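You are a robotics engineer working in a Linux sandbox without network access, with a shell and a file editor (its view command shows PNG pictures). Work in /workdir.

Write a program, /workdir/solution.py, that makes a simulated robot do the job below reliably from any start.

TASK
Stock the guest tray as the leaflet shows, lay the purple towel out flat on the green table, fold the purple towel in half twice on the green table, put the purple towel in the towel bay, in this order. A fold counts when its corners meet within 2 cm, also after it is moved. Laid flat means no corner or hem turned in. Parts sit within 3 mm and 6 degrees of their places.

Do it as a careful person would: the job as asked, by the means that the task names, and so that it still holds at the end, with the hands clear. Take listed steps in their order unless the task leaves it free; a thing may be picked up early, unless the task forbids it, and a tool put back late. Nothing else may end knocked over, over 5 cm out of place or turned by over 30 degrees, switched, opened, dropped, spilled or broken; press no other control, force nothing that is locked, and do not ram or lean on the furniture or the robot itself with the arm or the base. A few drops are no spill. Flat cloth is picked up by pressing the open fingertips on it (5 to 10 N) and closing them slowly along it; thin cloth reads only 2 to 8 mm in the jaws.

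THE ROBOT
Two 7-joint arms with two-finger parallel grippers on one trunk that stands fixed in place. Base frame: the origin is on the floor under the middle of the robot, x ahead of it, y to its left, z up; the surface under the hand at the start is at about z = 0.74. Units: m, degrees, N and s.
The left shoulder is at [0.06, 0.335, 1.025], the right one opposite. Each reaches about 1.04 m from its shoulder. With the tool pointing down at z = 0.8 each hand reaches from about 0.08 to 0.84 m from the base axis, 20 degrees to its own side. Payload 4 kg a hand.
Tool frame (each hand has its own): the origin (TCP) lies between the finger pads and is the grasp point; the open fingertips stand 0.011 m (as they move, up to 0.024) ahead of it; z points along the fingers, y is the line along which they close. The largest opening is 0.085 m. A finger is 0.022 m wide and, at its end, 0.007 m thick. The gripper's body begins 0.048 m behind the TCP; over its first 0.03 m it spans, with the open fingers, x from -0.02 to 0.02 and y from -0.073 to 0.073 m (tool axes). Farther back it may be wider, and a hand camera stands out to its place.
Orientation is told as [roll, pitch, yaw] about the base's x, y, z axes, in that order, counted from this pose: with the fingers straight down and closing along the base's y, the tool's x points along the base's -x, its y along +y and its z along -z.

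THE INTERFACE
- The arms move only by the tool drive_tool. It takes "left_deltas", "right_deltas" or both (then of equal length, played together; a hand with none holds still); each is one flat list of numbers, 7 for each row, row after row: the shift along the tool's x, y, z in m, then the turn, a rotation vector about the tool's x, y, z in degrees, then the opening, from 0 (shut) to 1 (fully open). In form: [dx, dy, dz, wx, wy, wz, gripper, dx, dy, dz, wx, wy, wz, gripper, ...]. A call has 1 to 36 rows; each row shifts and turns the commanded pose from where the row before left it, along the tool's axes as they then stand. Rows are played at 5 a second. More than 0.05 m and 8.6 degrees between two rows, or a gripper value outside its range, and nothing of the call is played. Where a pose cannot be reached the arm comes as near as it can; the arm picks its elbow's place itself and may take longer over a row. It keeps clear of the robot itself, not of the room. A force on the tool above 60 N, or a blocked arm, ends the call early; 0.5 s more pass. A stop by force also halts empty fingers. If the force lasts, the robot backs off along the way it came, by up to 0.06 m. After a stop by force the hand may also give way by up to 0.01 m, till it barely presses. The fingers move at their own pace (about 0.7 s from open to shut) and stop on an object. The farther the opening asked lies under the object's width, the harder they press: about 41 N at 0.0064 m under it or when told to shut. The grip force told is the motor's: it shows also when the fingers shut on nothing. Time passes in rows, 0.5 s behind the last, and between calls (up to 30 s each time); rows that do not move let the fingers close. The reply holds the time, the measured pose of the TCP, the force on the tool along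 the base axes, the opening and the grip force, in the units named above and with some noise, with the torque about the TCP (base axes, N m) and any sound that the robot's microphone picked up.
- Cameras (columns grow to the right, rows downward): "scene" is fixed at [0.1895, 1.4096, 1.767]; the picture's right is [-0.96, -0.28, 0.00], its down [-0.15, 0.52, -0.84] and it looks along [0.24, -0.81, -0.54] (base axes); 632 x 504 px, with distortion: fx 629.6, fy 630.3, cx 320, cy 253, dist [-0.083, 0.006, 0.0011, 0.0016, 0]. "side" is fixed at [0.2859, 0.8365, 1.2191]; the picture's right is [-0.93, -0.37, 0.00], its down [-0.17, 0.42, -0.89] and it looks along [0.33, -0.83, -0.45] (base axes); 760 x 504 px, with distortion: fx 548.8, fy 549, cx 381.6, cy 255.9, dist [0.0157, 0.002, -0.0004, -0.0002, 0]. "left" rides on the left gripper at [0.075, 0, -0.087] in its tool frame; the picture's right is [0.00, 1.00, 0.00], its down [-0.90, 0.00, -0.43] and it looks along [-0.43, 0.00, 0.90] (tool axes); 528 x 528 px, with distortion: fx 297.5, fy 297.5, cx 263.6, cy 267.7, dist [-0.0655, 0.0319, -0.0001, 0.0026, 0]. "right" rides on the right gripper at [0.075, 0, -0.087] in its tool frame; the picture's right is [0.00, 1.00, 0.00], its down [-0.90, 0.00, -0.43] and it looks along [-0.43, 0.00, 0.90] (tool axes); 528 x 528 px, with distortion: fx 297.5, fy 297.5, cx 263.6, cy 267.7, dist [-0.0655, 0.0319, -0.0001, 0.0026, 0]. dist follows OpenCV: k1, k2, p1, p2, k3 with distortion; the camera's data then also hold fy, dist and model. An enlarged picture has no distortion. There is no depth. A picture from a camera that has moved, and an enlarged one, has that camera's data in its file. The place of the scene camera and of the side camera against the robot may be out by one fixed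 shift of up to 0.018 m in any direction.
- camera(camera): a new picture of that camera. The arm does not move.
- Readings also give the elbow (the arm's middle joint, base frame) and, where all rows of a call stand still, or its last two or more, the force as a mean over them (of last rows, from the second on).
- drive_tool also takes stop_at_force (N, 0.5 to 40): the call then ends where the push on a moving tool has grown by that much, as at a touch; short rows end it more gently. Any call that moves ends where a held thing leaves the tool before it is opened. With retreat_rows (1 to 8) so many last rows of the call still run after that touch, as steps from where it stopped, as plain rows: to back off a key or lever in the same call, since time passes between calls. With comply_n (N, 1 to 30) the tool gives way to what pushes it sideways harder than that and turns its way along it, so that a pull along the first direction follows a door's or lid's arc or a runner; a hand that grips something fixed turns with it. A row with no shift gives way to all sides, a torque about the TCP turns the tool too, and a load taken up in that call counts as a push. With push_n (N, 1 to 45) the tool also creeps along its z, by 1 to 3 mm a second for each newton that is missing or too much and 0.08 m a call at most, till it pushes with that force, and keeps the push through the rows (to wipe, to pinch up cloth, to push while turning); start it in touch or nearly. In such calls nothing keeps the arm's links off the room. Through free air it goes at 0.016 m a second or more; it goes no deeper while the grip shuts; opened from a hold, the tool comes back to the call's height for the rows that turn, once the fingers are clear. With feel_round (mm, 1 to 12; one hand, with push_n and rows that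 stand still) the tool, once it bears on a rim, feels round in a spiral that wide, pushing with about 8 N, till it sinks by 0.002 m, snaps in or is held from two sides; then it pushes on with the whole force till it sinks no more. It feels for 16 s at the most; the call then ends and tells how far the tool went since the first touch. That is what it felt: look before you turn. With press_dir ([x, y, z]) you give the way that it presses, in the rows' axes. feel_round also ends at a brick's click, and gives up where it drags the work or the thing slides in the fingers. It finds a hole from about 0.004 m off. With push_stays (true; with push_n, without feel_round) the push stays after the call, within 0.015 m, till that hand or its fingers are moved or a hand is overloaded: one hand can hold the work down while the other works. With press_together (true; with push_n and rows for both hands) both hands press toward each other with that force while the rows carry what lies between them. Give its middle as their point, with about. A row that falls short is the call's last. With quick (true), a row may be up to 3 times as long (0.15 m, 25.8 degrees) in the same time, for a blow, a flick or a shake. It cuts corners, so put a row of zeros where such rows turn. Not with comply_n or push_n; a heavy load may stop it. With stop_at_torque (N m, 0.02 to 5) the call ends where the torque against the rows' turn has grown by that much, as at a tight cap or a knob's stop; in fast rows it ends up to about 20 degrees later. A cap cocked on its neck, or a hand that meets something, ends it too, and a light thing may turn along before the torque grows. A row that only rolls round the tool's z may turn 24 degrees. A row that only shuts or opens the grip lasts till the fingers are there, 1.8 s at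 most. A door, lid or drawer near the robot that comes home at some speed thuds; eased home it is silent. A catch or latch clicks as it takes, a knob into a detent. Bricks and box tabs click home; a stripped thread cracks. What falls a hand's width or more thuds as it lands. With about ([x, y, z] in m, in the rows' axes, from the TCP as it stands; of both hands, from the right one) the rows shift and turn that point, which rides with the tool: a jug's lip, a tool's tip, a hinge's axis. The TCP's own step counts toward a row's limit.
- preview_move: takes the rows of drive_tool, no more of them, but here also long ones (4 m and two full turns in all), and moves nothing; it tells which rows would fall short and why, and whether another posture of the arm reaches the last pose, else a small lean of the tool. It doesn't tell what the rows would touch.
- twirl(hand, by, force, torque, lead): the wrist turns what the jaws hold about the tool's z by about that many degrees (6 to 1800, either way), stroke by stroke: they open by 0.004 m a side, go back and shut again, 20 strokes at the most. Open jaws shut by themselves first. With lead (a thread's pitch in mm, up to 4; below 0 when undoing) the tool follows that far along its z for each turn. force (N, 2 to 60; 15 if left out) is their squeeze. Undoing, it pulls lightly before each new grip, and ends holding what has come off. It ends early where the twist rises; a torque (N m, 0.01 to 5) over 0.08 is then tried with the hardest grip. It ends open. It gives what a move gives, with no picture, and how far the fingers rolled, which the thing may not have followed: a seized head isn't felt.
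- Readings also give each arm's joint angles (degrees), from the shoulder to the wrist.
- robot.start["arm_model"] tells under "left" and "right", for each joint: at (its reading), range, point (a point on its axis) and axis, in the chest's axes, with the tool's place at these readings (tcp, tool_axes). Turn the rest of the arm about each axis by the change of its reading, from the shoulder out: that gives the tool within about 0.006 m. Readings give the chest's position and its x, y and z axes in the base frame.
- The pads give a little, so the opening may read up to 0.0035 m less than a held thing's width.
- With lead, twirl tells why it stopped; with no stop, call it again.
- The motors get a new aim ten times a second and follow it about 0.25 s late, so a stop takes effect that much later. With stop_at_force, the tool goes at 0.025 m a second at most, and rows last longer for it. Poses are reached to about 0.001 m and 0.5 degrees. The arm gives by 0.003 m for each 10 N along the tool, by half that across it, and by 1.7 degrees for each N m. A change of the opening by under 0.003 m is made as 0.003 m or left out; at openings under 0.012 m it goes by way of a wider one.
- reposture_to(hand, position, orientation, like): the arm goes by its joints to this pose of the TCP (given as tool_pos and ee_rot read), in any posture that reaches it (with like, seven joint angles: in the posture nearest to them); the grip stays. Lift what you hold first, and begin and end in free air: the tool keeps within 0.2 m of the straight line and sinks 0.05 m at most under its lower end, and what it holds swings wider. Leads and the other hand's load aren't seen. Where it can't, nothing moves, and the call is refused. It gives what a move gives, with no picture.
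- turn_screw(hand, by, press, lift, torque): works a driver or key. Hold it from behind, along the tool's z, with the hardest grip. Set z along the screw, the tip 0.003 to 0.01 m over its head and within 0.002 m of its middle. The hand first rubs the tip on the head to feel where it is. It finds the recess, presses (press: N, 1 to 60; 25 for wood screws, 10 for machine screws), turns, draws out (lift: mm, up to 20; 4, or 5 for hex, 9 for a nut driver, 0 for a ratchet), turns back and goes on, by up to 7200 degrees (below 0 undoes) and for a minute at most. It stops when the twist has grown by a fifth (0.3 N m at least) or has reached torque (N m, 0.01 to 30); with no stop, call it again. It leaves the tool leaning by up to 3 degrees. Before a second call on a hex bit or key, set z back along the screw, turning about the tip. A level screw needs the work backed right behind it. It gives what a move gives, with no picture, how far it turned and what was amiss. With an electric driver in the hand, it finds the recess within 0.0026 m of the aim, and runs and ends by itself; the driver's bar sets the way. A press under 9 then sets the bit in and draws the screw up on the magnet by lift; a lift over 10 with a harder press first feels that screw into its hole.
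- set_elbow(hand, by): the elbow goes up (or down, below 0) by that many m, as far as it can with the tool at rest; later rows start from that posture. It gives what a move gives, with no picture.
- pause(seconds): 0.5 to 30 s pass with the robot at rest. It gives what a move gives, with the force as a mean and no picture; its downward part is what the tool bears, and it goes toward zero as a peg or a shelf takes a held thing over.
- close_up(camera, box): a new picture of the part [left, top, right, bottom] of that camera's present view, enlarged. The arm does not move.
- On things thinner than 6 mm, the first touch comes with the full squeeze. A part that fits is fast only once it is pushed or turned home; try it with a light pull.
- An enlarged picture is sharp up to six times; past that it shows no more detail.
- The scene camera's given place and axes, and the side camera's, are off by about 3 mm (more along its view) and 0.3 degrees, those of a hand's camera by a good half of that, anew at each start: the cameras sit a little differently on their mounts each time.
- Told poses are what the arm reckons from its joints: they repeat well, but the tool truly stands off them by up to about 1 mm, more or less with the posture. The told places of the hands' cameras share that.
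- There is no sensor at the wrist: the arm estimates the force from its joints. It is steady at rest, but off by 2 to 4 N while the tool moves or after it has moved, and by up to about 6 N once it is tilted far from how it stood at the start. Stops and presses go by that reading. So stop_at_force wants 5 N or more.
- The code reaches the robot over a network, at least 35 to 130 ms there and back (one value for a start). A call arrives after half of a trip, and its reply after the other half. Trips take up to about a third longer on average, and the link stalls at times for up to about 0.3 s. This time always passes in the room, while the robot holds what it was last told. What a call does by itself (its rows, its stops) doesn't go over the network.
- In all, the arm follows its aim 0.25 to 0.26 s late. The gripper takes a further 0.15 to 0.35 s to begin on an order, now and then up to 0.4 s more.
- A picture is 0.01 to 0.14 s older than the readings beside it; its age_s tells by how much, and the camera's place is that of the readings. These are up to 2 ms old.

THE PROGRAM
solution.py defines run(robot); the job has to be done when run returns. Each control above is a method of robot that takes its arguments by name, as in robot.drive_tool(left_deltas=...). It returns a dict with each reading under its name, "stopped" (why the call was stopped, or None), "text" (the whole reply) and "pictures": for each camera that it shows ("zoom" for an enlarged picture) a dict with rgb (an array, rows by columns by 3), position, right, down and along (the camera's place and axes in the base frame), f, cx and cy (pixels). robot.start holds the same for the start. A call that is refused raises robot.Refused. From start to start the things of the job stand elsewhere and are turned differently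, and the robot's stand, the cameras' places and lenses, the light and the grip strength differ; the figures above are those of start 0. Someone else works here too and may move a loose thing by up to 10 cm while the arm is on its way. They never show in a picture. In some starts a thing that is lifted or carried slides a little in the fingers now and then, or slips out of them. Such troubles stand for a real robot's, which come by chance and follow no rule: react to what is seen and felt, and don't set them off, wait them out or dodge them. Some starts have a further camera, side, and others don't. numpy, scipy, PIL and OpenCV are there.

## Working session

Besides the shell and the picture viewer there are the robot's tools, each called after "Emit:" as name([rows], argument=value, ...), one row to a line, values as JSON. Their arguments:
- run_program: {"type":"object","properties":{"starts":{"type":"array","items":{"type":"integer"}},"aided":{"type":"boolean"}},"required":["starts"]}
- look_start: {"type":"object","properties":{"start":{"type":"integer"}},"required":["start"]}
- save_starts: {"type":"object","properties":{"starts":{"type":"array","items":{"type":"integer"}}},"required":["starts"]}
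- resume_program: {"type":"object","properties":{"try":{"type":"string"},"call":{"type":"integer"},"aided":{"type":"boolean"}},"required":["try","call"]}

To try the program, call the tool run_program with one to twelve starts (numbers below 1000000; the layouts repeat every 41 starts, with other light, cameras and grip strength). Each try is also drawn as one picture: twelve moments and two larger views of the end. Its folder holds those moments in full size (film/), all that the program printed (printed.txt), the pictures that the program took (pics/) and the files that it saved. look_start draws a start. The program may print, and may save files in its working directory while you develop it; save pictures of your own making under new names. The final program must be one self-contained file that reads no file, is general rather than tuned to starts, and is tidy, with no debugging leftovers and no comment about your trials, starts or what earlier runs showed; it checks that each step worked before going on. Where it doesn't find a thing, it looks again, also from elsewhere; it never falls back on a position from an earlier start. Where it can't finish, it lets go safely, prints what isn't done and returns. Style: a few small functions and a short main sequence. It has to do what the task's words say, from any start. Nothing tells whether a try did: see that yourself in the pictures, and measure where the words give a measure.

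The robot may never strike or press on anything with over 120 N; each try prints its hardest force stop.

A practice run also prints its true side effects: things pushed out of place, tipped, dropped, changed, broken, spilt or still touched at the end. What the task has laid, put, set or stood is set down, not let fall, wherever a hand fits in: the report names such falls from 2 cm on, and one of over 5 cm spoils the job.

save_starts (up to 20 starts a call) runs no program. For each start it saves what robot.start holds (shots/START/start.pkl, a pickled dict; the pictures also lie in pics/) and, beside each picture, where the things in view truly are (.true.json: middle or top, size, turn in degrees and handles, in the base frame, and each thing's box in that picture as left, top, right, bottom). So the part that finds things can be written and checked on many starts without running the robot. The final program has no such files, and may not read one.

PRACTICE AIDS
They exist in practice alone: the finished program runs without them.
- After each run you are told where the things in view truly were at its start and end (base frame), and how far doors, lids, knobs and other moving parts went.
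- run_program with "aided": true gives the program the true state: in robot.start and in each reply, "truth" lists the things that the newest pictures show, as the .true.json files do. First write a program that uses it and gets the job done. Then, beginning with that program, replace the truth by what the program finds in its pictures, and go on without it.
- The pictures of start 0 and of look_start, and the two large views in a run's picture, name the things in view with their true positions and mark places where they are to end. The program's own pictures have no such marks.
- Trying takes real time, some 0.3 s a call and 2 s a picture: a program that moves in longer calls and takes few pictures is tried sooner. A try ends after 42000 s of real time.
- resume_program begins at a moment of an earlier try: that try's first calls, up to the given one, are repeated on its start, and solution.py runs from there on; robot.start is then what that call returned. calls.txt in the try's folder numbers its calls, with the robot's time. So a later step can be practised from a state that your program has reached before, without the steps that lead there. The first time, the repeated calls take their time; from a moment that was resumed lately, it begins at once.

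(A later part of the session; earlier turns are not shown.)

```bash
cd /workdir && cat src/c_shapes.py src/d_vision.py
```

```text
# ---------------------------------------------------------------- shapes (sizes given in mm)

def loop(length, width, corner, height, at=(0, 0)):
    """The outline of a level rectangle with rounded corners."""
    points = []
    for quarter, (sx, sy) in enumerate([(1, 1), (-1, 1), (-1, -1), (1, -1)]):
        for angle in np.radians(90 * quarter + np.linspace(0, 90, 2 + int(min(corner, 10)))):
            points.append([at[0] + sx * (length / 2 - corner) + corner * np.cos(angle),
                           at[1] + sy * (width / 2 - corner) + corner * np.sin(angle), height])
    return np.array(points) / 1000


def ring(diameter, height, at=(0, 0)):
    return loop(diameter, diameter, diameter / 2, height, at)


def prism(length, width, corner, bottom, top, at=(0, 0)):
    return np.vstack([loop(length, width, corner, bottom, at), loop(length, width, corner, top, at)])


def lathed(*profile):
    return np.vstack([ring(diameter, height) for diameter, height in profile])


@dataclass(eq=False)
class Shape:
    """Convex solids, rims that are darker inside, and a colour range (hue, saturation, value)."""
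    solids: list
    rims: list
    colour: tuple
    symmetry: int  # the turn after which it looks the same; 0 if round
    blocks: list = None  # what the hand must avoid, if not the solids

    @cached_property
    def points(self):
        return np.vstack(self.solids)

    @cached_property
    def size(self):
        return np.ptp(self.points, axis=0)

    @cached_property
    def middle(self):
        return Z * (self.points[:, 2].min() + self.size[2] / 2)

    def bare(self, above=0):
        """The same shape in any colour, and only as much of it as stands above a height."""
        return replace(self, solids=[np.maximum(solid, (-1, -1, above)) for solid in self.solids], colour=ANY_COLOUR)


ANY_COLOUR = ((0, 360), (0, 1), (0, 9))


def bottle(colour):
    return Shape([lathed((28, 0), (30, 1), (30, 65), (20, 71.5)), lathed((20, 71.5), (20, 86))], [], colour, 0)


CUP = Shape([lathed((55, 0), (56, 1), (56, 74.3), (54.6, 75))], [ring(50, 75)], ((125, 175), (0.18, 0.6), (0.08, 0.62)), 0)
LID = Shape([lathed((46, 0), (48, 6)), lathed((58, 6), (58, 9), (16, 13)), lathed((15, 13), (15, 26), (13, 28))], [],
            ((110, 190), (0.02, 0.32), (0.5, 1.5)), 0)
BOX = Shape([np.vstack([prism(24, 18, 1, 0.7, 159.3), prism(22.6, 16.6, 0.5, 0, 160)]), prism(23.4, 17.4, 0.5, 159.6, 159.7)], [],
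            ((37, 85), (0.14, 0.52), (0.23, 1.3)), 180)
DISH = Shape([prism(74, 50, 6, 0, 18)], [loop(68, 44, 3, 18)], ((0, 360), (0, 0.15), (0.55, 1.5)), 180)
SOAP = Shape([np.vstack([prism(62, 38, 5, 3, 21), prism(56, 32, 2, 0, 24)])], [], ((38, 75), (0.42, 1), (0.45, 1.5)), 180)
BLUE_BOTTLE = bottle(((178, 225), (0.25, 1), (0.25, 1.3)))
PINK_BOTTLE = bottle(((320, 375), (0.14, 0.8), (0.25, 1.3)))
LEAFLET = Shape([np.vstack([loop(420, 193, 0, 0), loop(420, 2, 0, 265, (0, 70))])], [], ((0, 360), (0, 0.16), (0.5, 1.5)), 360,
                [prism(420, 193 - 0.63 * low, 0, low, low + 26.5, (0, 0.315 * low)) for low in np.arange(10) * 26.5])
PADS = Shape([prism(21.8, 37.5, 4.9, 42.6, 49.05)[:, [0, 2, 1]] * (1, side, 1) + (0.0004, 0, -0.008) for side in (1, -1)],
             [], ANY_COLOUR, 360)

TRAY_TOP = 26
CUP_HOLE, DISH_RECESS, BAY = (-62, 135), (-58, 66), (0, -70)
BOX_SLOTS, BOTTLE_HOLES = [(12, 142), (72, 142)], [(14, 66), (76, 66)]
TRAY = Shape([prism(210, 350, 0.5, 0, TRAY_TOP)],
             [ring(57.6, TRAY_TOP, CUP_HOLE), loop(75.6, 51.6, 0, TRAY_TOP, DISH_RECESS), loop(198, 198, 0, TRAY_TOP, BAY)]
             + [loop(25.6, 19.6, 0, TRAY_TOP, at) for at in BOX_SLOTS]
             + [ring(31.5, TRAY_TOP, at) for at in BOTTLE_HOLES], ((15, 44), (0.33, 0.85), (0.15, 1.1)), 360,
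             [prism(210, 350, 0, 0, 5)] + [prism(*size, 0, 0, TRAY_TOP, at) for size, at in [
                 ((210, 146), (0, 102)), ((210, 6), (0, -172)), ((6, 350), (102, 0)), ((6, 350), (-102, 0))]])
BOARD = Shape([prism(200, 300, 0, 0, 7)], [], ((0, 360), (0, 0.3), (0.14, 0.52)), 180)
HOLDER = Shape([prism(36, 30, 0, 0, 20)], [], None, 180)
TOWEL_COLOUR = ((235, 300), (0.12, 1), (0.08, 1.2))
TABLE_COLOUR = ((120, 168), (0.12, 0.32), (0.45, 1.05))


def hand_blocks(width):
    """Boxes (low corner, high corner) in the tool frame that hold the gripper at this opening."""
    inner, tip = width * 500, tip_ahead(width) * 1000
    finger = [((-8, inner, tip - 8), (8, inner + 7, tip)),
              ((-11, inner, tip - 38), (11, inner + 7, tip - 3)),
              ((-8, inner, tip - 38), (8, inner + 13, tip - 8)),
              ((-18, max(inner - 1, 0), tip - 60), (18, inner + 31, tip - 38)),
              ((-20, 0, -100), (20, 64 + inner / 4.5, -48))]
    mirrored = [((a[0], -b[1], a[2]), (b[0], -a[1], b[2])) for a, b in finger]
    behind = [((-55, -38, -125), (38, 38, -80)), ((38, -24, -122), (102, 24, -82)),
              ((-47, -47, -300), (47, 47, -125)), ((47, -45, -170), (82, 45, -138))]
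    return np.array(finger + mirrored + behind) / 1000


# ---------------------------------------------------------------- pictures

CAMERA_MOUNT = np.array([0.075, 0, -0.087])
FAINT_EDGE = 0.005
SURE, LIKELY = 0.6, 0.42  # match scores
CELL = 0.004
GRID = np.array([[(x, y, TABLE) for y in np.arange(-0.92, 0.8, CELL)] for x in np.arange(0.16, 1.08, CELL)])


class View:
    """An undistorted picture from a hand camera, with a mask of where the gripper is not."""

    def __init__(self, picture, tool, width, mount, balance=1):
        lens = np.array([[picture['f'], 0, picture['cx']], [0, picture.get('fy', picture['f']), picture['cy']], [0, 0, 1]])
        self.rgb = cv2.undistort(np.float32(picture['rgb'][..., :3] / 255 * balance), lens, np.array(picture.get('dist', [0.0] * 5)))
        self.position = place(tool, mount)
        self.matrix = lens @ np.array([picture['right'], picture['down'], picture['along']])
        self.free = np.ones(self.rgb.shape[:2], np.uint8)
        for block in hand_blocks(width)[:10]:
            corners = np.array(list(itertools.product(*block.T)))
            self.fill(self.free, place(tool, corners), 0)
        self.free = cv2.erode(self.free, np.ones((5, 5), np.uint8), borderValue=0)

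    def depth(self, points):
        return (points - self.position) @ self.matrix[2]

    def project(self, points):
        scaled = (points - self.position) @ self.matrix.T
        return scaled[..., :2] / np.maximum(scaled[..., 2:], 0.004)

    def pixels_per_metre(self, point):
        return np.linalg.norm(np.cross(self.matrix[0], self.matrix[2])) / max(self.depth(point), 0.05)

    def on_level(self, pixels, height):
        """Where the rays through these pixels meet a level plane."""
        rays = np.insert(np.asarray(pixels, float), 2, 1, axis=-1) @ np.linalg.inv(self.matrix).T
        return self.position + rays * (height - self.position[2]) / np.minimum(rays[..., 2:], -1e-3)

    def fill(self, image, points, value):
        cv2.fillConvexPoly(image, cv2.convexHull(np.int32(np.round(self.project(points)))), value)

    def sees(self, points):
        return sample(self.free, self.project(points), cv2.INTER_NEAREST) > 0

    def without(self, things):
        """The same view with the outlines of these things masked out."""
        view = copy.copy(self)
        view.free = self.free.copy()
        for thing in things:
            for solid in thing.shape.solids:
                grown = solid + 0.002 * unit(solid - solid.mean(0))
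                self.fill(view.free, place(thing.frame, grown), 0)
        view.edges = self.edges * view.free
        return view

    def table_colour(self):
        pixels = np.argwhere(self.free[::6, ::6])[:, ::-1] * 6
        x, y, _ = self.on_level(pixels, TABLE).T
        colours = self.rgb[pixels[:, 1], pixels[:, 0]][(x > 0.3) & (x < 0.85) & (abs(y) < 0.65)]
        greenness = np.log(colours[:, 1] / (np.maximum(colours[:, 0], colours[:, 2]) + 0.02) + 0.02)
        return np.median(colours[greenness > np.percentile(greenness, 65)], axis=0)

    def coloured(self, colour):
        """The mask of the pixels within a colour range."""
        (low, high), saturation, value = colour
        hue, s, v = np.moveaxis(self.hsv, -1, 0)
        return np.float32(((hue - low) % 360 <= high - low) & (s >= saturation[0]) & (s <= saturation[1])
                          & (v >= value[0]) & (v <= value[1])) * self.free

    @cached_property
    def hsv(self):
        return cv2.cvtColor(cv2.GaussianBlur(self.rgb, (0, 0), 1.0), cv2.COLOR_RGB2HSV)

    @cached_property
    def tones(self):
        """Brightness and two colour differences; the colours weigh more, as shadows lack them."""
        mix = np.float32([[0.33, 0.34, 0.33], [1.5, -1.5, 0], [0.75, 0.75, -1.5]])
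        return cv2.GaussianBlur(np.sqrt(self.rgb + 0.02) @ mix.T, (0, 0), 0.7)

    @cached_property
    def edges(self):
        """How much each pixel looks like an edge, for eight directions of its normal."""
        across, down = (cv2.Sobel(self.tones, cv2.CV_32F, *order, scale=1 / 8) for order in ((1, 0), (0, 1)))
        total = (across ** 2 + down ** 2).sum(-1)
        maps = []
        for angle in np.float32(np.arange(8) * np.pi / 8):
            power = ((across * np.cos(angle) + down * np.sin(angle)) ** 2).sum(-1)
            maps.append(cv2.GaussianBlur((power / (total + FAINT_EDGE ** 2)) ** 2, (0, 0), 0.8) * self.free)
        return np.array(maps)


def sample(image, pixels, method=cv2.INTER_LINEAR):
    grid = np.float32(pixels).reshape(-1, pixels.shape[-2] if pixels.ndim > 2 else 1, 2)
    return cv2.remap(image, grid, None, method).reshape(pixels.shape[:-1] + image.shape[2:])


def along_loop(view, corners):
    """Evenly spaced points on a closed line, and its outward normals in the picture."""
    corners = np.vstack([corners, corners[:1]])
    pixels = view.project(corners)
    sides = np.diff(pixels, axis=0)
    run = np.concatenate([[0], np.cumsum(np.linalg.norm(sides, axis=1) + 1e-6)])
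    count = int(np.clip(run[-1] / 3, 8, 150))
    stations = (np.arange(count) + 0.5) * run[-1] / count
    side = np.searchsorted(run, stations) - 1
    part = ((stations - run[side]) / np.diff(run)[side])[:, None]
    depth = np.maximum(view.depth(corners), 0.004)[:, None]
    part = part * depth[side] / (part * depth[side] + (1 - part) * depth[side + 1])
    sense = np.sign(cv2.contourArea(np.float32(pixels), True))
    return corners[side] + part * (corners[side + 1] - corners[side]), unit(sides[side, ::-1] * (sense, -sense))


def outline(shape, frame, view):
    """The edges of a shape in a view: points, picture normals and whether each lies on a rim."""
    found, covers = [], []
    for solid in sorted((place(frame, solid) for solid in shape.solids), key=lambda s: distance(s.mean(0), view.position)):
        pixels = np.float32(view.project(solid))
        hull = cv2.convexHull(pixels, returnPoints=False)[:, 0]
        points, normals = along_loop(view, solid[hull])
        shown = np.array([all(cv2.pointPolygonTest(cover, tuple(pixel), True) < -1 for cover in covers)
                          for pixel in view.project(points)])
        found.append((points[shown], normals[shown], np.zeros(shown.sum(), bool)))
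        covers.append(pixels[hull])
    if unit(view.position - place(frame, 2 * shape.middle)) @ frame[:3, 2] > 0.15:
        for rim in shape.rims:
            points, normals = along_loop(view, place(frame, rim))
            found.append((points, normals, np.ones(len(points), bool)))
    return [np.concatenate(column) for column in zip(*found)]


def nearest_edges(view, pixels, normals, on_rim, reach):
    """How far along each normal the picture's edge lies, in pixels, and how clear it is (0 to 1)."""
    steps = np.arange(-reach - 1, reach + 1.1, 0.5)
    lines = pixels[:, None] + normals[:, None] * steps[:, None]
    sideways = normals[:, None, ::-1] * (1, -1)
    profile = sum(sample(view.tones, lines + sideways * side) for side in (-1, 0, 1)) / 3
    slope = profile[:, 2:] - profile[:, :-2]
    strength = np.where(on_rim[:, None], np.maximum(slope[..., 0], 0), np.linalg.norm(slope, axis=-1))
    before, here, after, steps = strength[:, :-2], strength[:, 1:-1], strength[:, 2:], steps[2:-2]
    clarity = here / (here + 3 * FAINT_EDGE) * (here >= before) * (here > after)
    best = np.arange(len(pixels)), np.argmax(clarity * np.exp(-0.5 * (steps / reach) ** 2), axis=1)
    bend = np.minimum(before + after - 2 * here, -1e-9)[best]
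    return steps[best[1]] + np.clip(0.25 * (before - after)[best] / bend, -0.25, 0.25), clarity[best] ** 2


def refine(shape, frame, views, slack, axes=np.eye(3)):
    """Fit a shape's edges to the pictures. Slack: how far it may shift (mm) and turn on each axis."""
    scaled = np.kron(np.eye(2), axes) / np.concatenate([np.array(slack[:3]) / 1000, np.radians(slack[3:])])
    stiffness, change = scaled @ scaled.T, np.zeros(6)
    for reach in (4, 3, 3, 2, 2, 1.5, 1.5):
        middle = place(frame, shape.middle)
        system, pull = stiffness, -stiffness @ change
        for view in views:
            points, normals, on_rim = outline(shape, frame, view)
            pixels = view.project(points)
            offsets, weights = nearest_edges(view, pixels, normals, on_rim, reach)
            weights *= view.sees(points) / (1 + (2.5 * offsets / reach) ** 2) ** 2
            gain = (normals @ view.matrix[:2] - (normals * pixels).sum(1)[:, None] * view.matrix[2]) / view.depth(points)[:, None]
            gain = np.hstack([gain, np.cross(points - middle, gain)])
            system, pull = system + gain.T @ (gain * weights[:, None]), pull + gain.T @ (offsets * weights)
        step = np.linalg.solve(system, pull)
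        change += step
        frame = pose(middle + step[:3], turn(np.degrees(step[3:]))) @ pose(-middle) @ frame
    return frame


def likeness(shape, frame, layers, shifts):
    """How well the pictures show the shape's edges and colour (0 to 1), for each shift of it."""
    edge = tint = weight = np.full(len(shifts), 1e-9)
    middle = place(frame, shape.middle)
    for view, edges, colour in layers:
        if view.depth(middle) < 0.03:
            continue
        points, normals, on_rim = outline(shape, frame, view)
        enough = min(0.6, 100 / len(points))
        stride = 1 + len(points) // 110 if len(shifts) > 1 else 1
        points, normals, on_rim = points[::stride], normals[::stride], on_rim[::stride]
        pixels = np.clip(np.round(view.project(points + shifts[:, None])), 0, np.array(colour.shape[::-1]) - 1)
        columns, rows = np.moveaxis(np.int32(pixels), -1, 0)
        directions = np.int32(np.round(np.arctan2(normals[:, 1], normals[:, 0]) / np.pi * 8)) % 8
        seen = view.free[rows, columns].mean(1)
        trust = seen ** 2 / view.depth(middle)
        edge = edge + trust * edges[directions, rows, columns].mean(1) / np.maximum(seen, enough)
        inner = view.project((points + 0.35 * (middle - points))[::2] + shifts[:, None])
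        filled = sample(colour, inner).mean(1) / np.maximum(sample(view.free, inner).mean(1), 0.05)
        tint, weight = tint + trust * np.minimum(filled / 0.6, 1), weight + trust
    return edge * (0.2 + 0.8 * tint / weight) / (weight + 0.03)


def sweep(shape, guesses, views, radius, pitch, shun=()):
    """Slide each guess over a level grid; (score, pose) for the best place of each, best first."""
    steps = np.arange(-round(radius / pitch), round(radius / pitch) + 1) * pitch
    shifts = np.array([(x, y, 0) for x in steps for y in steps])
    layers = []
    for view in views:
        blur = np.ones((1 + 2 * int(0.6 * pitch * view.pixels_per_metre(guesses[0][:3, 3])),) * 2, np.uint8)
        layers.append((view, np.array([cv2.dilate(edges, blur) for edges in view.edges]), view.coloured(shape.colour)))
    found = []
    for guess in guesses:
        scores = likeness(shape, guess, layers, shifts)
        for other in shun:
            scores[np.linalg.norm(place(guess, shape.middle) + shifts - other, axis=1) < 0.022] = 0
        found.append((scores.max(), moved(guess, shifts[scores.argmax()])))
    return sorted(found, key=lambda entry: -entry[0])


def rocked(shape, frame, turns):
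    """The pose turned about the shape's middle by each of these rotation vectors."""
    middle = place(frame, shape.middle)
    return [pose(middle, turn(by)) @ pose(-middle) @ frame for by in turns]


def match(shape, guesses, views, radius, slack, shun=(), axes=np.eye(3)):
    """The score and pose of the best fit within a radius of one of the guesses."""
    coarse = min(shape.size.max() / 30, radius / 3)
    fine = min(coarse / 2.3, 2.5 / max(view.pixels_per_metre(guesses[0][:3, 3]) for view in views))
    rough = [frame for _, frame in sweep(shape, guesses, views, radius, coarse, shun)[:4]]
    if min(slack[3:5]) > 5:
        rough += rocked(shape, rough[0], [turn(Z, yaw) @ X * tilt for tilt in (8, 16) for yaw in range(0, 360, 45)])
    close = [frame for _, frame in sweep(shape, rough, views, 1.9 * coarse, fine, shun)[:4]]
    fitted = [refine(shape, frame, views, slack, axes) for frame in close]
    return sweep(shape, fitted, views, 0, 1e-4, shun)[0]


def overhead(views, images, points):
    """The mean of some picture-sized images at these points, over the views that show them."""
    total = sum(sample(image, view.project(points)) for view, image in zip(views, images))
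    return total / np.maximum(sum(view.sees(points) * 1.0 for view in views), 1)


def candidates(shape, views, height, zone):
    """Points at this height where the shape's colour and edges come together, likeliest first."""
    points, cells = flat(GRID) + Z * height, shape.size.max() / CELL
    evidence = [view.coloured(shape.colour) * cv2.blur(view.edges.max(0), (5, 5)) for view in views]
    density = ndimage.gaussian_filter(overhead(views, evidence, points) * zone, cells / 3.5)
    peaks = (density == ndimage.maximum_filter(density, int(0.6 * cells))) & (density > 0.08 * density.max())
    return points[peaks][np.argsort(-density[peaks])]


def resting(shape, rotation, point, floor):
    """The pose in which the shape, so turned, lies on a floor with its middle over a point."""
    frame = pose(flat(point), rotation) @ pose(-shape.middle)
    return moved(frame, Z * (floor - place(frame, shape.points)[:, 2].min()))


def best_of(matches):
    """The first match that is beyond doubt, or else the best one."""
    best = 0, None
    for score, frame in matches:
        best = (score, frame) if score > best[0] else best
        if score > SURE:
            break
    return best


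def search(shape, views, zone, tip, floor, slack, tries, shun=()):
    """Matches for a shape that rests on a floor within a zone, tipped by a given rotation."""
    size = shape.size.max()
    upright = abs(tip[2, 2]) > 0.99
    yaws = np.arange(0, (shape.symmetry or 1) if upright else 360, 7.5 if size > 0.2 or not upright else 15)
    height = place(resting(shape, tip, Z, floor), shape.middle)[2]
    for point in candidates(shape, views, height, zone)[:tries]:
        near = [view for view in views if view.sees(point + flat(shape.points)).any()]
        guesses = [resting(shape, turn(Z, yaw) @ tip, point, floor) for yaw in yaws]
        yield match(shape, guesses, near, 0.45 * size, slack, shun) if near else (0, None)


def camera_mount(shots):
    """Where a hand camera really sits on its hand, from how it shows the open fingertips."""
    picture, tool, _ = shots[-1]
    brightest = np.max([shot[0]['rgb'] for shot in shots], axis=0)
    view = View({**picture, 'rgb': np.clip(brightest, 85, 150)}, tool, JAWS, CAMERA_MOUNT)
    view.free[:] = 1
    guesses = [moved(tool, Z * height) for height in np.arange(-0.005, 0.0051, 0.001)]
    fitted = refine(PADS, sweep(PADS, guesses, [view], 0.006, 0.0004)[0][1], [view], (3, 3, 3, 0.05, 0.05, 0.05))
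    return CAMERA_MOUNT - place(inverse(tool), fitted[:3, 3])
```

```bash
cd /workdir && cat src/e_scene.py src/f_planning.py
```

```text
# ---------------------------------------------------------------- the scene

@dataclass(eq=False)
class Thing:
    name: str
    shape: Shape
    frame: np.ndarray = None  # where it was last seen
    lost: bool = True

    @property
    def middle(self):
        return place(self.frame, self.shape.middle)


@dataclass(eq=False)
class Part(Thing):
    seat: tuple = None  # where it belongs, in the tray's frame (mm)
    rim: float = TRAY_TOP  # the height at which it enters its seat (mm)
    pinch: float = 0  # how high above its foot the fingertips end (mm)
    width: float = None  # what the jaws close on, if it is round (mm)
    seated: bool = False

    @property
    def depth(self):
        """How far it goes into its seat."""
        return (self.rim - self.seat[2]) / 1000


def parts_in_order():
    """The leaflet's steps."""
    return [Part('cup', CUP, seat=(*CUP_HOLE, 14), pinch=52, width=56),
            Part('lid', LID, seat=(*CUP_HOLE, 83), rim=89, pinch=15.5, width=15),
            *[Part('toothbrush box', BOX, seat=(*slot, 5), pinch=126) for slot in BOX_SLOTS],
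            Part('soap dish', DISH, seat=(*DISH_RECESS, 21), pinch=9),
            Part('soap', SOAP, seat=(*DISH_RECESS, 24), rim=39, pinch=16),
            Part('shampoo', BLUE_BOTTLE, seat=(*BOTTLE_HOLES[0], 5), pinch=50, width=30),
            Part('body wash', PINK_BOTTLE, seat=(*BOTTLE_HOLES[1], 5), pinch=50, width=30)]


LOOKOUTS = [((0.41, 0.14), (0.41, -0.2)), ((0.61, 0.28), (0.63, -0.36)), ((0.45, 0.38), (0.48, -0.52))]
LEVEL = (20, 20, 1, 0.2, 0.2, 5)
LOOSE = (10, 10, 4, 8, 8, 15)
TIPPED = [turn(Y, 90), turn(X, 90), turn(X, 180)]


class Scene:
    """What the hand cameras have shown of the table and the things on it."""

    def __init__(self, arms):
        self.arms = arms
        self.tray, self.board, self.leaflet = Thing('tray', TRAY), Thing('board', BOARD), Thing('leaflet', LEAFLET)
        self.parts = parts_in_order()
        self.holders = []
        self.mounts, self.balances = {}, {}
        self.table = self.bare = self.towel = None

    def shoot(self, hand):
        picture = self.arms.call('camera', camera=hand.name)['pictures'][hand.name]
        hand.resume()
        return picture, hand.aim, min(hand.reading('width'), JAWS)

    def look(self, hand):
        return View(*self.shoot(hand), self.mounts[hand], self.balances[hand])

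    def lookout(self, hand, spot, height=1.1):
        """A pose from which the hand's camera looks out over the table."""
        point = np.array([*spot, height])
        return tool_pose(point, heading(point - hand.shoulder) + 30 * hand.side)

    def settle_in(self):
        """Take a known posture, calibrate both cameras and find everything."""
        shots = {hand: [] for hand in self.arms.hands}
        for hand, spot in zip(self.arms.hands, LOOKOUTS[0]):
            hand.reposture(self.lookout(hand, spot))
        for spots in LOOKOUTS[:3]:
            for hand, spot in zip(self.arms.hands, spots):
                hand.go(self.lookout(hand, spot), JAWS)
            self.arms.play()
            for hand in self.arms.hands:
                shots[hand].append(self.shoot(hand))
        self.survey_from(shots)

    def survey_from(self, shots):
        for hand, taken in shots.items():
            self.mounts[hand] = camera_mount(taken)
            table = np.median([View(*shot, self.mounts[hand]).table_colour() for shot in taken], axis=0)
            self.balances[hand] = np.array([0.6, 0.75, 0.66]) / table
        self.survey([View(*shot, self.mounts[hand], self.balances[hand]) for hand in shots for shot in shots[hand]])
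        boxes = [part for part in self.parts if part.shape is BOX and not part.lost]
        self.holders = [Thing('holder', HOLDER, box.frame) for box in boxes]

    def survey(self, views):
        self.map_table(views)
        for thing in (self.tray, self.board):
            self.update(thing, views)
        if self.leaflet.lost:
            self.find_leaflet(views)
        for part in self.parts:
            if part.seated:
                part.frame = pose(self.seat(part)[:3, 3], part.frame[:3, :3])
            else:
                self.update(part, views)

    def seat(self, part):
        return self.tray.frame @ pose(np.array(part.seat) / 1000)

    def map_table(self, views):
        """Renew, where these views show it, the maps of the table top, its bare parts and the towel."""
        seen = np.any([view.sees(GRID) for view in views], axis=0)
        green = overhead(views, [view.coloured(TABLE_COLOUR) for view in views], GRID) > 0.3
        purple = overhead(views, [view.coloured(TOWEL_COLOUR) for view in views], GRID + 0.01 * Z) > 0.4
        if self.table is None:
            self.table = np.zeros(seen.shape, np.uint8)
            cv2.fillConvexPoly(self.table, cv2.convexHull(cv2.findNonZero(np.uint8(largest(green)))), 1)
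            self.bare = self.towel = np.zeros_like(seen)
        self.bare = np.where(seen, green, self.bare) & (self.table > 0)
        self.towel = largest(np.where(seen, purple, self.towel) & (self.table > 0))

    def find_leaflet(self, views):
        """Its foot is the longest edge of a large white patch that faces the robot."""
        white = overhead(views, [view.coloured(LEAFLET.colour) for view in views], GRID) > 0.5
        patch = largest(ndimage.binary_closing(white & (self.table > 0) & (GRID[..., 0] > 0.55), iterations=2))
        if patch.sum() * CELL ** 2 > 0.01:
            corners = polygon(patch)
            sides = [(a, b) for a, b in zip(corners, np.roll(corners, -1, axis=0)) if abs(heading(b - a) + 90) < 40]
            for a, b in sorted(sides, key=lambda side: distance(*side))[-1:]:
                guess = pose((a + b) / 2, turn(Z, heading(b - a))) @ pose(Y * LEAFLET.size[1] / 2)
                self.leaflet.frame, self.leaflet.lost = match(LEAFLET, [guess], views, 0.04, LEVEL)[1], False

    def on_board(self, point):
        return self.board.frame is not None and (abs(place(inverse(self.board.frame), point)) < BOARD.size / 2)[:2].all()

    def others(self, part):
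        """The middles of the parts that this one must not be taken for."""
        return [other.middle for other in self.parts
                if other is not part and not other.lost and {other.shape.size[0], part.shape.size[0]} != STACKED]

    def sightings(self, thing, views):
        """Matches for a thing: first where it was, then anywhere on the table in any attitude."""
        shape = thing.shape
        if not isinstance(thing, Part):
            if thing.frame is not None:
                yield match(shape, [thing.frame], views, 0.01, LEVEL)
            yield from search(shape, views, self.table, np.eye(3), TABLE, LEVEL, 3)
            return
        shun, zone = self.others(thing), ndimage.binary_dilation(self.table, iterations=6)
        if thing.frame is not None:
            yield match(shape, [thing.frame], views, 0.012, LOOSE, shun)
        yield from search(shape, views, zone, np.eye(3), TABLE + 0.005, LOOSE, 14 if shape is LID else 6, shun)
        for tip in TIPPED:
            yield from ((0.9 * score, frame) for score, frame in search(shape, views, zone, tip, TABLE + 0.005, LOOSE, 3, shun))

    def update(self, thing, views):
        """Find a thing in these views. One that is out of their sight stays as it was known."""
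        if thing.frame is not None and not thing.lost:
            points = place(thing.frame, thing.shape.points)
            if max(view.sees(points).mean() for view in views) < 0.7:
                return
        score, frame = best_of(self.sightings(thing, views))
        note('update', thing.name, round(score, 2), frame is not None and show(frame))  #dev
        thing.lost = score < LIKELY
        thing.frame = thing.frame if thing.lost else frame
        return score


def largest(mask):
    labels, count = ndimage.label(ndimage.binary_opening(mask))
    return labels == 1 + np.argmax(np.bincount(labels.ravel(), minlength=2)[1:])


def polygon(mask, tolerance=0.008):
    """The corners of the convex outline of a patch of the table's grid, counterclockwise."""
    hull = cv2.convexHull(np.float32(GRID[mask][:, :2]))
    return np.insert(np.float64(cv2.approxPolyDP(hull, tolerance, True)[:, 0]), 2, TABLE, axis=1)


STACKED = {DISH.size[0], SOAP.size[0]}

# ---------------------------------------------------------------- planning

BACK_OFF = 0.065
LEANS = (0, 15, -15, 30, -30, 45, -45, 60, -60)


@lru_cache(maxsize=None)
def hand_points(millimetres):
    """Points all over the gripper's surface at this opening."""
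    points = []
    for low, high in hand_blocks(millimetres / 1000):
        spacing = 0.007 if high[2] > -0.02 else 0.014
        grid = np.array(list(itertools.product(*(np.linspace(a, b, 2 + int((b - a) / spacing)) for a, b in zip(low, high)))))
        points.append(grid[(np.isclose(grid, low) | np.isclose(grid, high)).any(1)])
    return np.vstack(points)


def backed(tool, by=BACK_OFF):
    return tool @ pose(-Z * by)


def at_least(tool, height):
    return moved(tool, Z * max(0, height - tool[2, 3]))


class Obstacles:
    """Everything known to be in a hand's way, as boxes and upright cylinders."""

    def __init__(self, scene, but=None, towel=False):
        self.blocks = [(pose((0, 0, -0.5)), np.array([0.17, 0.6, 0.4]), 0)]  # the robot's own stand
        for thing in [scene.tray, scene.board, scene.leaflet, *scene.holders, *scene.parts]:
            if thing.frame is not None and thing is not but:
                for block in thing.shape.blocks or thing.shape.solids:
                    half = np.ptp(block, axis=0) / 2
                    self.add(thing.frame @ pose(block.min(0) + half), half, 0 if thing.shape.symmetry else half[0])
        if towel and scene.towel.any():
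            middle, size, yaw = cv2.minAreaRect(np.float32(GRID[scene.towel][:, :2]))
            self.add(pose((*middle, TABLE), turn(Z, yaw)), np.array([size[0] / 2, size[1] / 2, 0.04]), 0.02)

    def add(self, frame, half, corner):
        self.blocks.append((inverse(frame), half, corner))

    def gaps(self, points):
        """How near the points come to the table and to each block."""
        middle = (points.min(0) + points.max(0)) / 2
        radius = distance(points.max(0), middle)
        gaps = [points[:, 2].min() - TABLE]
        for into, half, corner in self.blocks:
            if np.linalg.norm(np.maximum(abs(place(into, middle)) - half, 0)) < radius + 0.03:
                x, y, z = (abs(place(into, points)) - half + (corner, corner, 0)).T
                side = np.hypot(np.maximum(x, 0), np.maximum(y, 0)) - corner
                gaps.append(np.hypot(np.maximum(side, 0), np.maximum(z, 0)).min())
        return np.array(gaps)


def cell_of(point):
    return tuple(np.clip(np.round((point - GRID[0, 0])[:2] / CELL).astype(int), 0, np.array(GRID.shape[:2]) - 1))


def travel(scene, hand, goal, opening=None):
    """Queue a move to a pose, no higher than it takes to pass over everything."""
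    obstacles = Obstacles(scene, but=hand.load, towel=True)
    points = hand_points(round(1000 * max(hand.opening, opening or 0)))
    if hand.load:
        points = np.vstack([points, place(hand.held, hand.load.shape.points[::3])])
    for height in np.arange(min(hand.aim[2, 3], goal[2, 3]), 1.16, 0.015):
        up, over = at_least(hand.aim, height), at_least(goal, height)
        way = [up] + hand.path(up, hand.yaw, over, 0.025)[0]
        if all(0.255 < hand.posture(tool)[1] and obstacles.gaps(place(tool, points)).min() > 0.018 for tool in way):
            break
    for corner in (up, over, goal):
        if not np.allclose(corner, hand.aim, atol=1e-5):
            hand.go(within_reach(hand, corner), opening).step(hand.aim)
    return hand


def within_reach(hand, tool):
    """The pose, drawn in toward the shoulder if the arm is too short for it."""
    while hand.posture(tool)[1] > 0.73:
        tool = moved(tool, 0.003 * unit(flat(hand.shoulder - backed(tool, WRIST_TO_TOOL)[:3, 3])))
    return tool


@dataclass
class Plan:
    """A way to move a part: the tool's pose in the part's frame, and the part's pose at the end."""
    cost: float
    hand: Hand
    grip: np.ndarray
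    width: float
    goal: np.ndarray


def grips(part, lean):
    """(tool pose in the part's frame, width) for each direction in which the jaws can close on it."""
    for angle in range(0, 360, 90 if part.shape.symmetry else 15):
        width = part.width / 1000 if part.width else part.shape.size[1 - angle // 90 % 2]
        tips = Z * (part.pinch + 8 * abs(np.sin(np.radians(lean)))) / 1000
        yield backed(pose(tips, turn(Z, angle) @ turn(Y, lean) @ DOWN), tip_ahead(width)), width


class Planner:
    """Chooses how to take hold of one part, so that the hand is clear both there and at the goal."""

    def __init__(self, scene, part):
        self.scene, self.part, self.costs = scene, part, {}
        self.obstacles = Obstacles(scene, but=part)

    def cost(self, hand, tool, width, room):
        key = hand, width, room, (np.round(tool, 3) + 0.0).tobytes()
        if key not in self.costs:
            self.costs[key] = np.inf
            if hand.reaches(tool) and hand.reaches(backed(tool)):
                opened = hand_points(round(1000 * min(width + room, JAWS)))
                points = [place(backed(tool, by), opened) for by in (0, 0.03, BACK_OFF)]
                gaps = self.obstacles.gaps(np.vstack(points + [place(tool, hand_points(round(1000 * width)))]))
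                if gaps.min() > 0.0008:
                    _, span, _, _, winding = hand.posture(tool)
                    self.costs[key] = (2 * np.square(np.maximum(1 - gaps / 0.015, 0)).sum()
                                       + max(abs(winding) - 160, 0) / 40 + max(span - 0.69, 0) * 10)
        return self.costs[key]

    def plans(self, hand, start, goals, facing=None):
        """The possible plans, best first. The hand's camera should end on the side of `facing`."""
        found = []
        for lean in LEANS:
            if found and min(plan.cost for plan in found) < abs(lean) / 15 + 1.5:
                break
            for grip, width in grips(self.part, lean):
                pick = start @ grip
                cost = self.cost(hand, pick, width, PICK_ROOM) + abs(lean) / 20
                if np.isfinite(cost) and abs(pick[2, 1]) < 0.4:
                    yaw = hand.unwound(pick)
                    cost += abs(yaw - hand.yaw) / 500 + 2 * abs(pick[2, 1]) + max(angle_between(pick[:3, 2], -Z) - 45, 0) / 20
                    for goal in goals:
                        put = goal @ grip
                        total = cost + self.cost(hand, put, width, PUT_ROOM)
                        if np.isfinite(total):
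                            total += abs(hand.unwound(put) - yaw) / 400
                            total += 0 if facing is None else angle_between(flat(put[:3, 0]), flat(facing - goal[:3, 3])) / 90
                            found.append(Plan(total, hand, grip, width, goal))
        return sorted(found, key=lambda plan: plan.cost)

    def to_seat(self, start):
        """The best plan for the right hand to take the part from this pose to its seat, if any."""
        seat = self.scene.seat(self.part)
        goals = [seat @ pose(rotation=turn(Z, spin)) for spin in range(0, 360, self.part.shape.symmetry or 15)]
        return next(iter(self.plans(self.scene.arms.right, start, goals, self.scene.tray.middle)), None)

    def to_relay(self):
        """The best plan to stand the part where the right hand can take it on from, if any."""
        for spot in relay_spots(self.scene, self.part):
            goals = [pose(spot, turn(Z, yaw)) for yaw in range(0, 360, 15)]
            for hand in self.scene.arms.hands:
                plans = self.plans(hand, self.part.frame, goals)
                distinct = list({id(plan.goal): plan for plan in plans[::-1]}.values())
                distinct = sorted(distinct, key=lambda plan: plan.cost)[:12 if self.part.shape.symmetry else 1]
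                pairs = [(plan, self.to_seat(plan.goal)) for plan in distinct]
                if any(onward for _, onward in pairs):
                    return min(pairs, key=lambda pair: pair[0].cost + (pair[1].cost if pair[1] else np.inf))[0]
        return None

    def to_turn_over(self):
        """A plan that lays an awkward part down on its side, turned so that it can be stood up."""
        for spot in relay_spots(self.scene, self.part):
            goals = [resting(self.part.shape, turn(Z, yaw) @ tip, spot, TABLE) for yaw in range(0, 360, 30) for tip in TIPPED[:2]]
            upright = [pose(spot, turn(Z, yaw)) for yaw in range(0, 360, 30)]
            goals = [goal for goal in goals if any(self.plans(hand, goal, upright) for hand in self.scene.arms.hands)]
            for hand in self.scene.arms.hands:
                for plan in self.plans(hand, self.part.frame, goals):
                    return plan
        return None


PICK_ROOM, PUT_ROOM = 0.016, 0.009


def relay_spots(scene, part):
    """Bare spots of the table that both hands reach, the roomiest first."""
    bare = scene.bare.copy()
    for other in scene.parts:
        if other.frame is not None:
            near = np.linalg.norm(flat(GRID - other.middle), axis=-1) < 0.04
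            bare = bare | near & (scene.table > 0) & ~scene.towel if other is part and part.frame[2, 3] < TABLE + 0.003 else bare & ~near
    room = ndimage.distance_transform_edt(ndimage.binary_closing(bare, iterations=2)) * CELL
    worth = np.minimum(room, 0.07) + 0.2 * np.minimum(ndimage.distance_transform_edt(scene.table) * CELL, 0.12)
    worth -= 0.04 * abs(GRID[..., 1] - (scene.tray.middle[1] + 0.42)) + 0.1 * np.maximum(GRID[..., 0] - 0.5, 0)
    for hand in scene.arms.hands:
        away = np.linalg.norm(flat(GRID - hand.shoulder), axis=-1)
        worth -= np.maximum(away - 0.66, 0) + np.maximum(0.33 - away, 0)
    worth[room < 0.035] = -1
    for _ in range(3):
        spot = GRID[np.unravel_index(worth.argmax(), worth.shape)]
        if worth.max() > -1:
            yield spot
        worth[np.linalg.norm(GRID - spot, axis=-1) < 0.06] = -1
```

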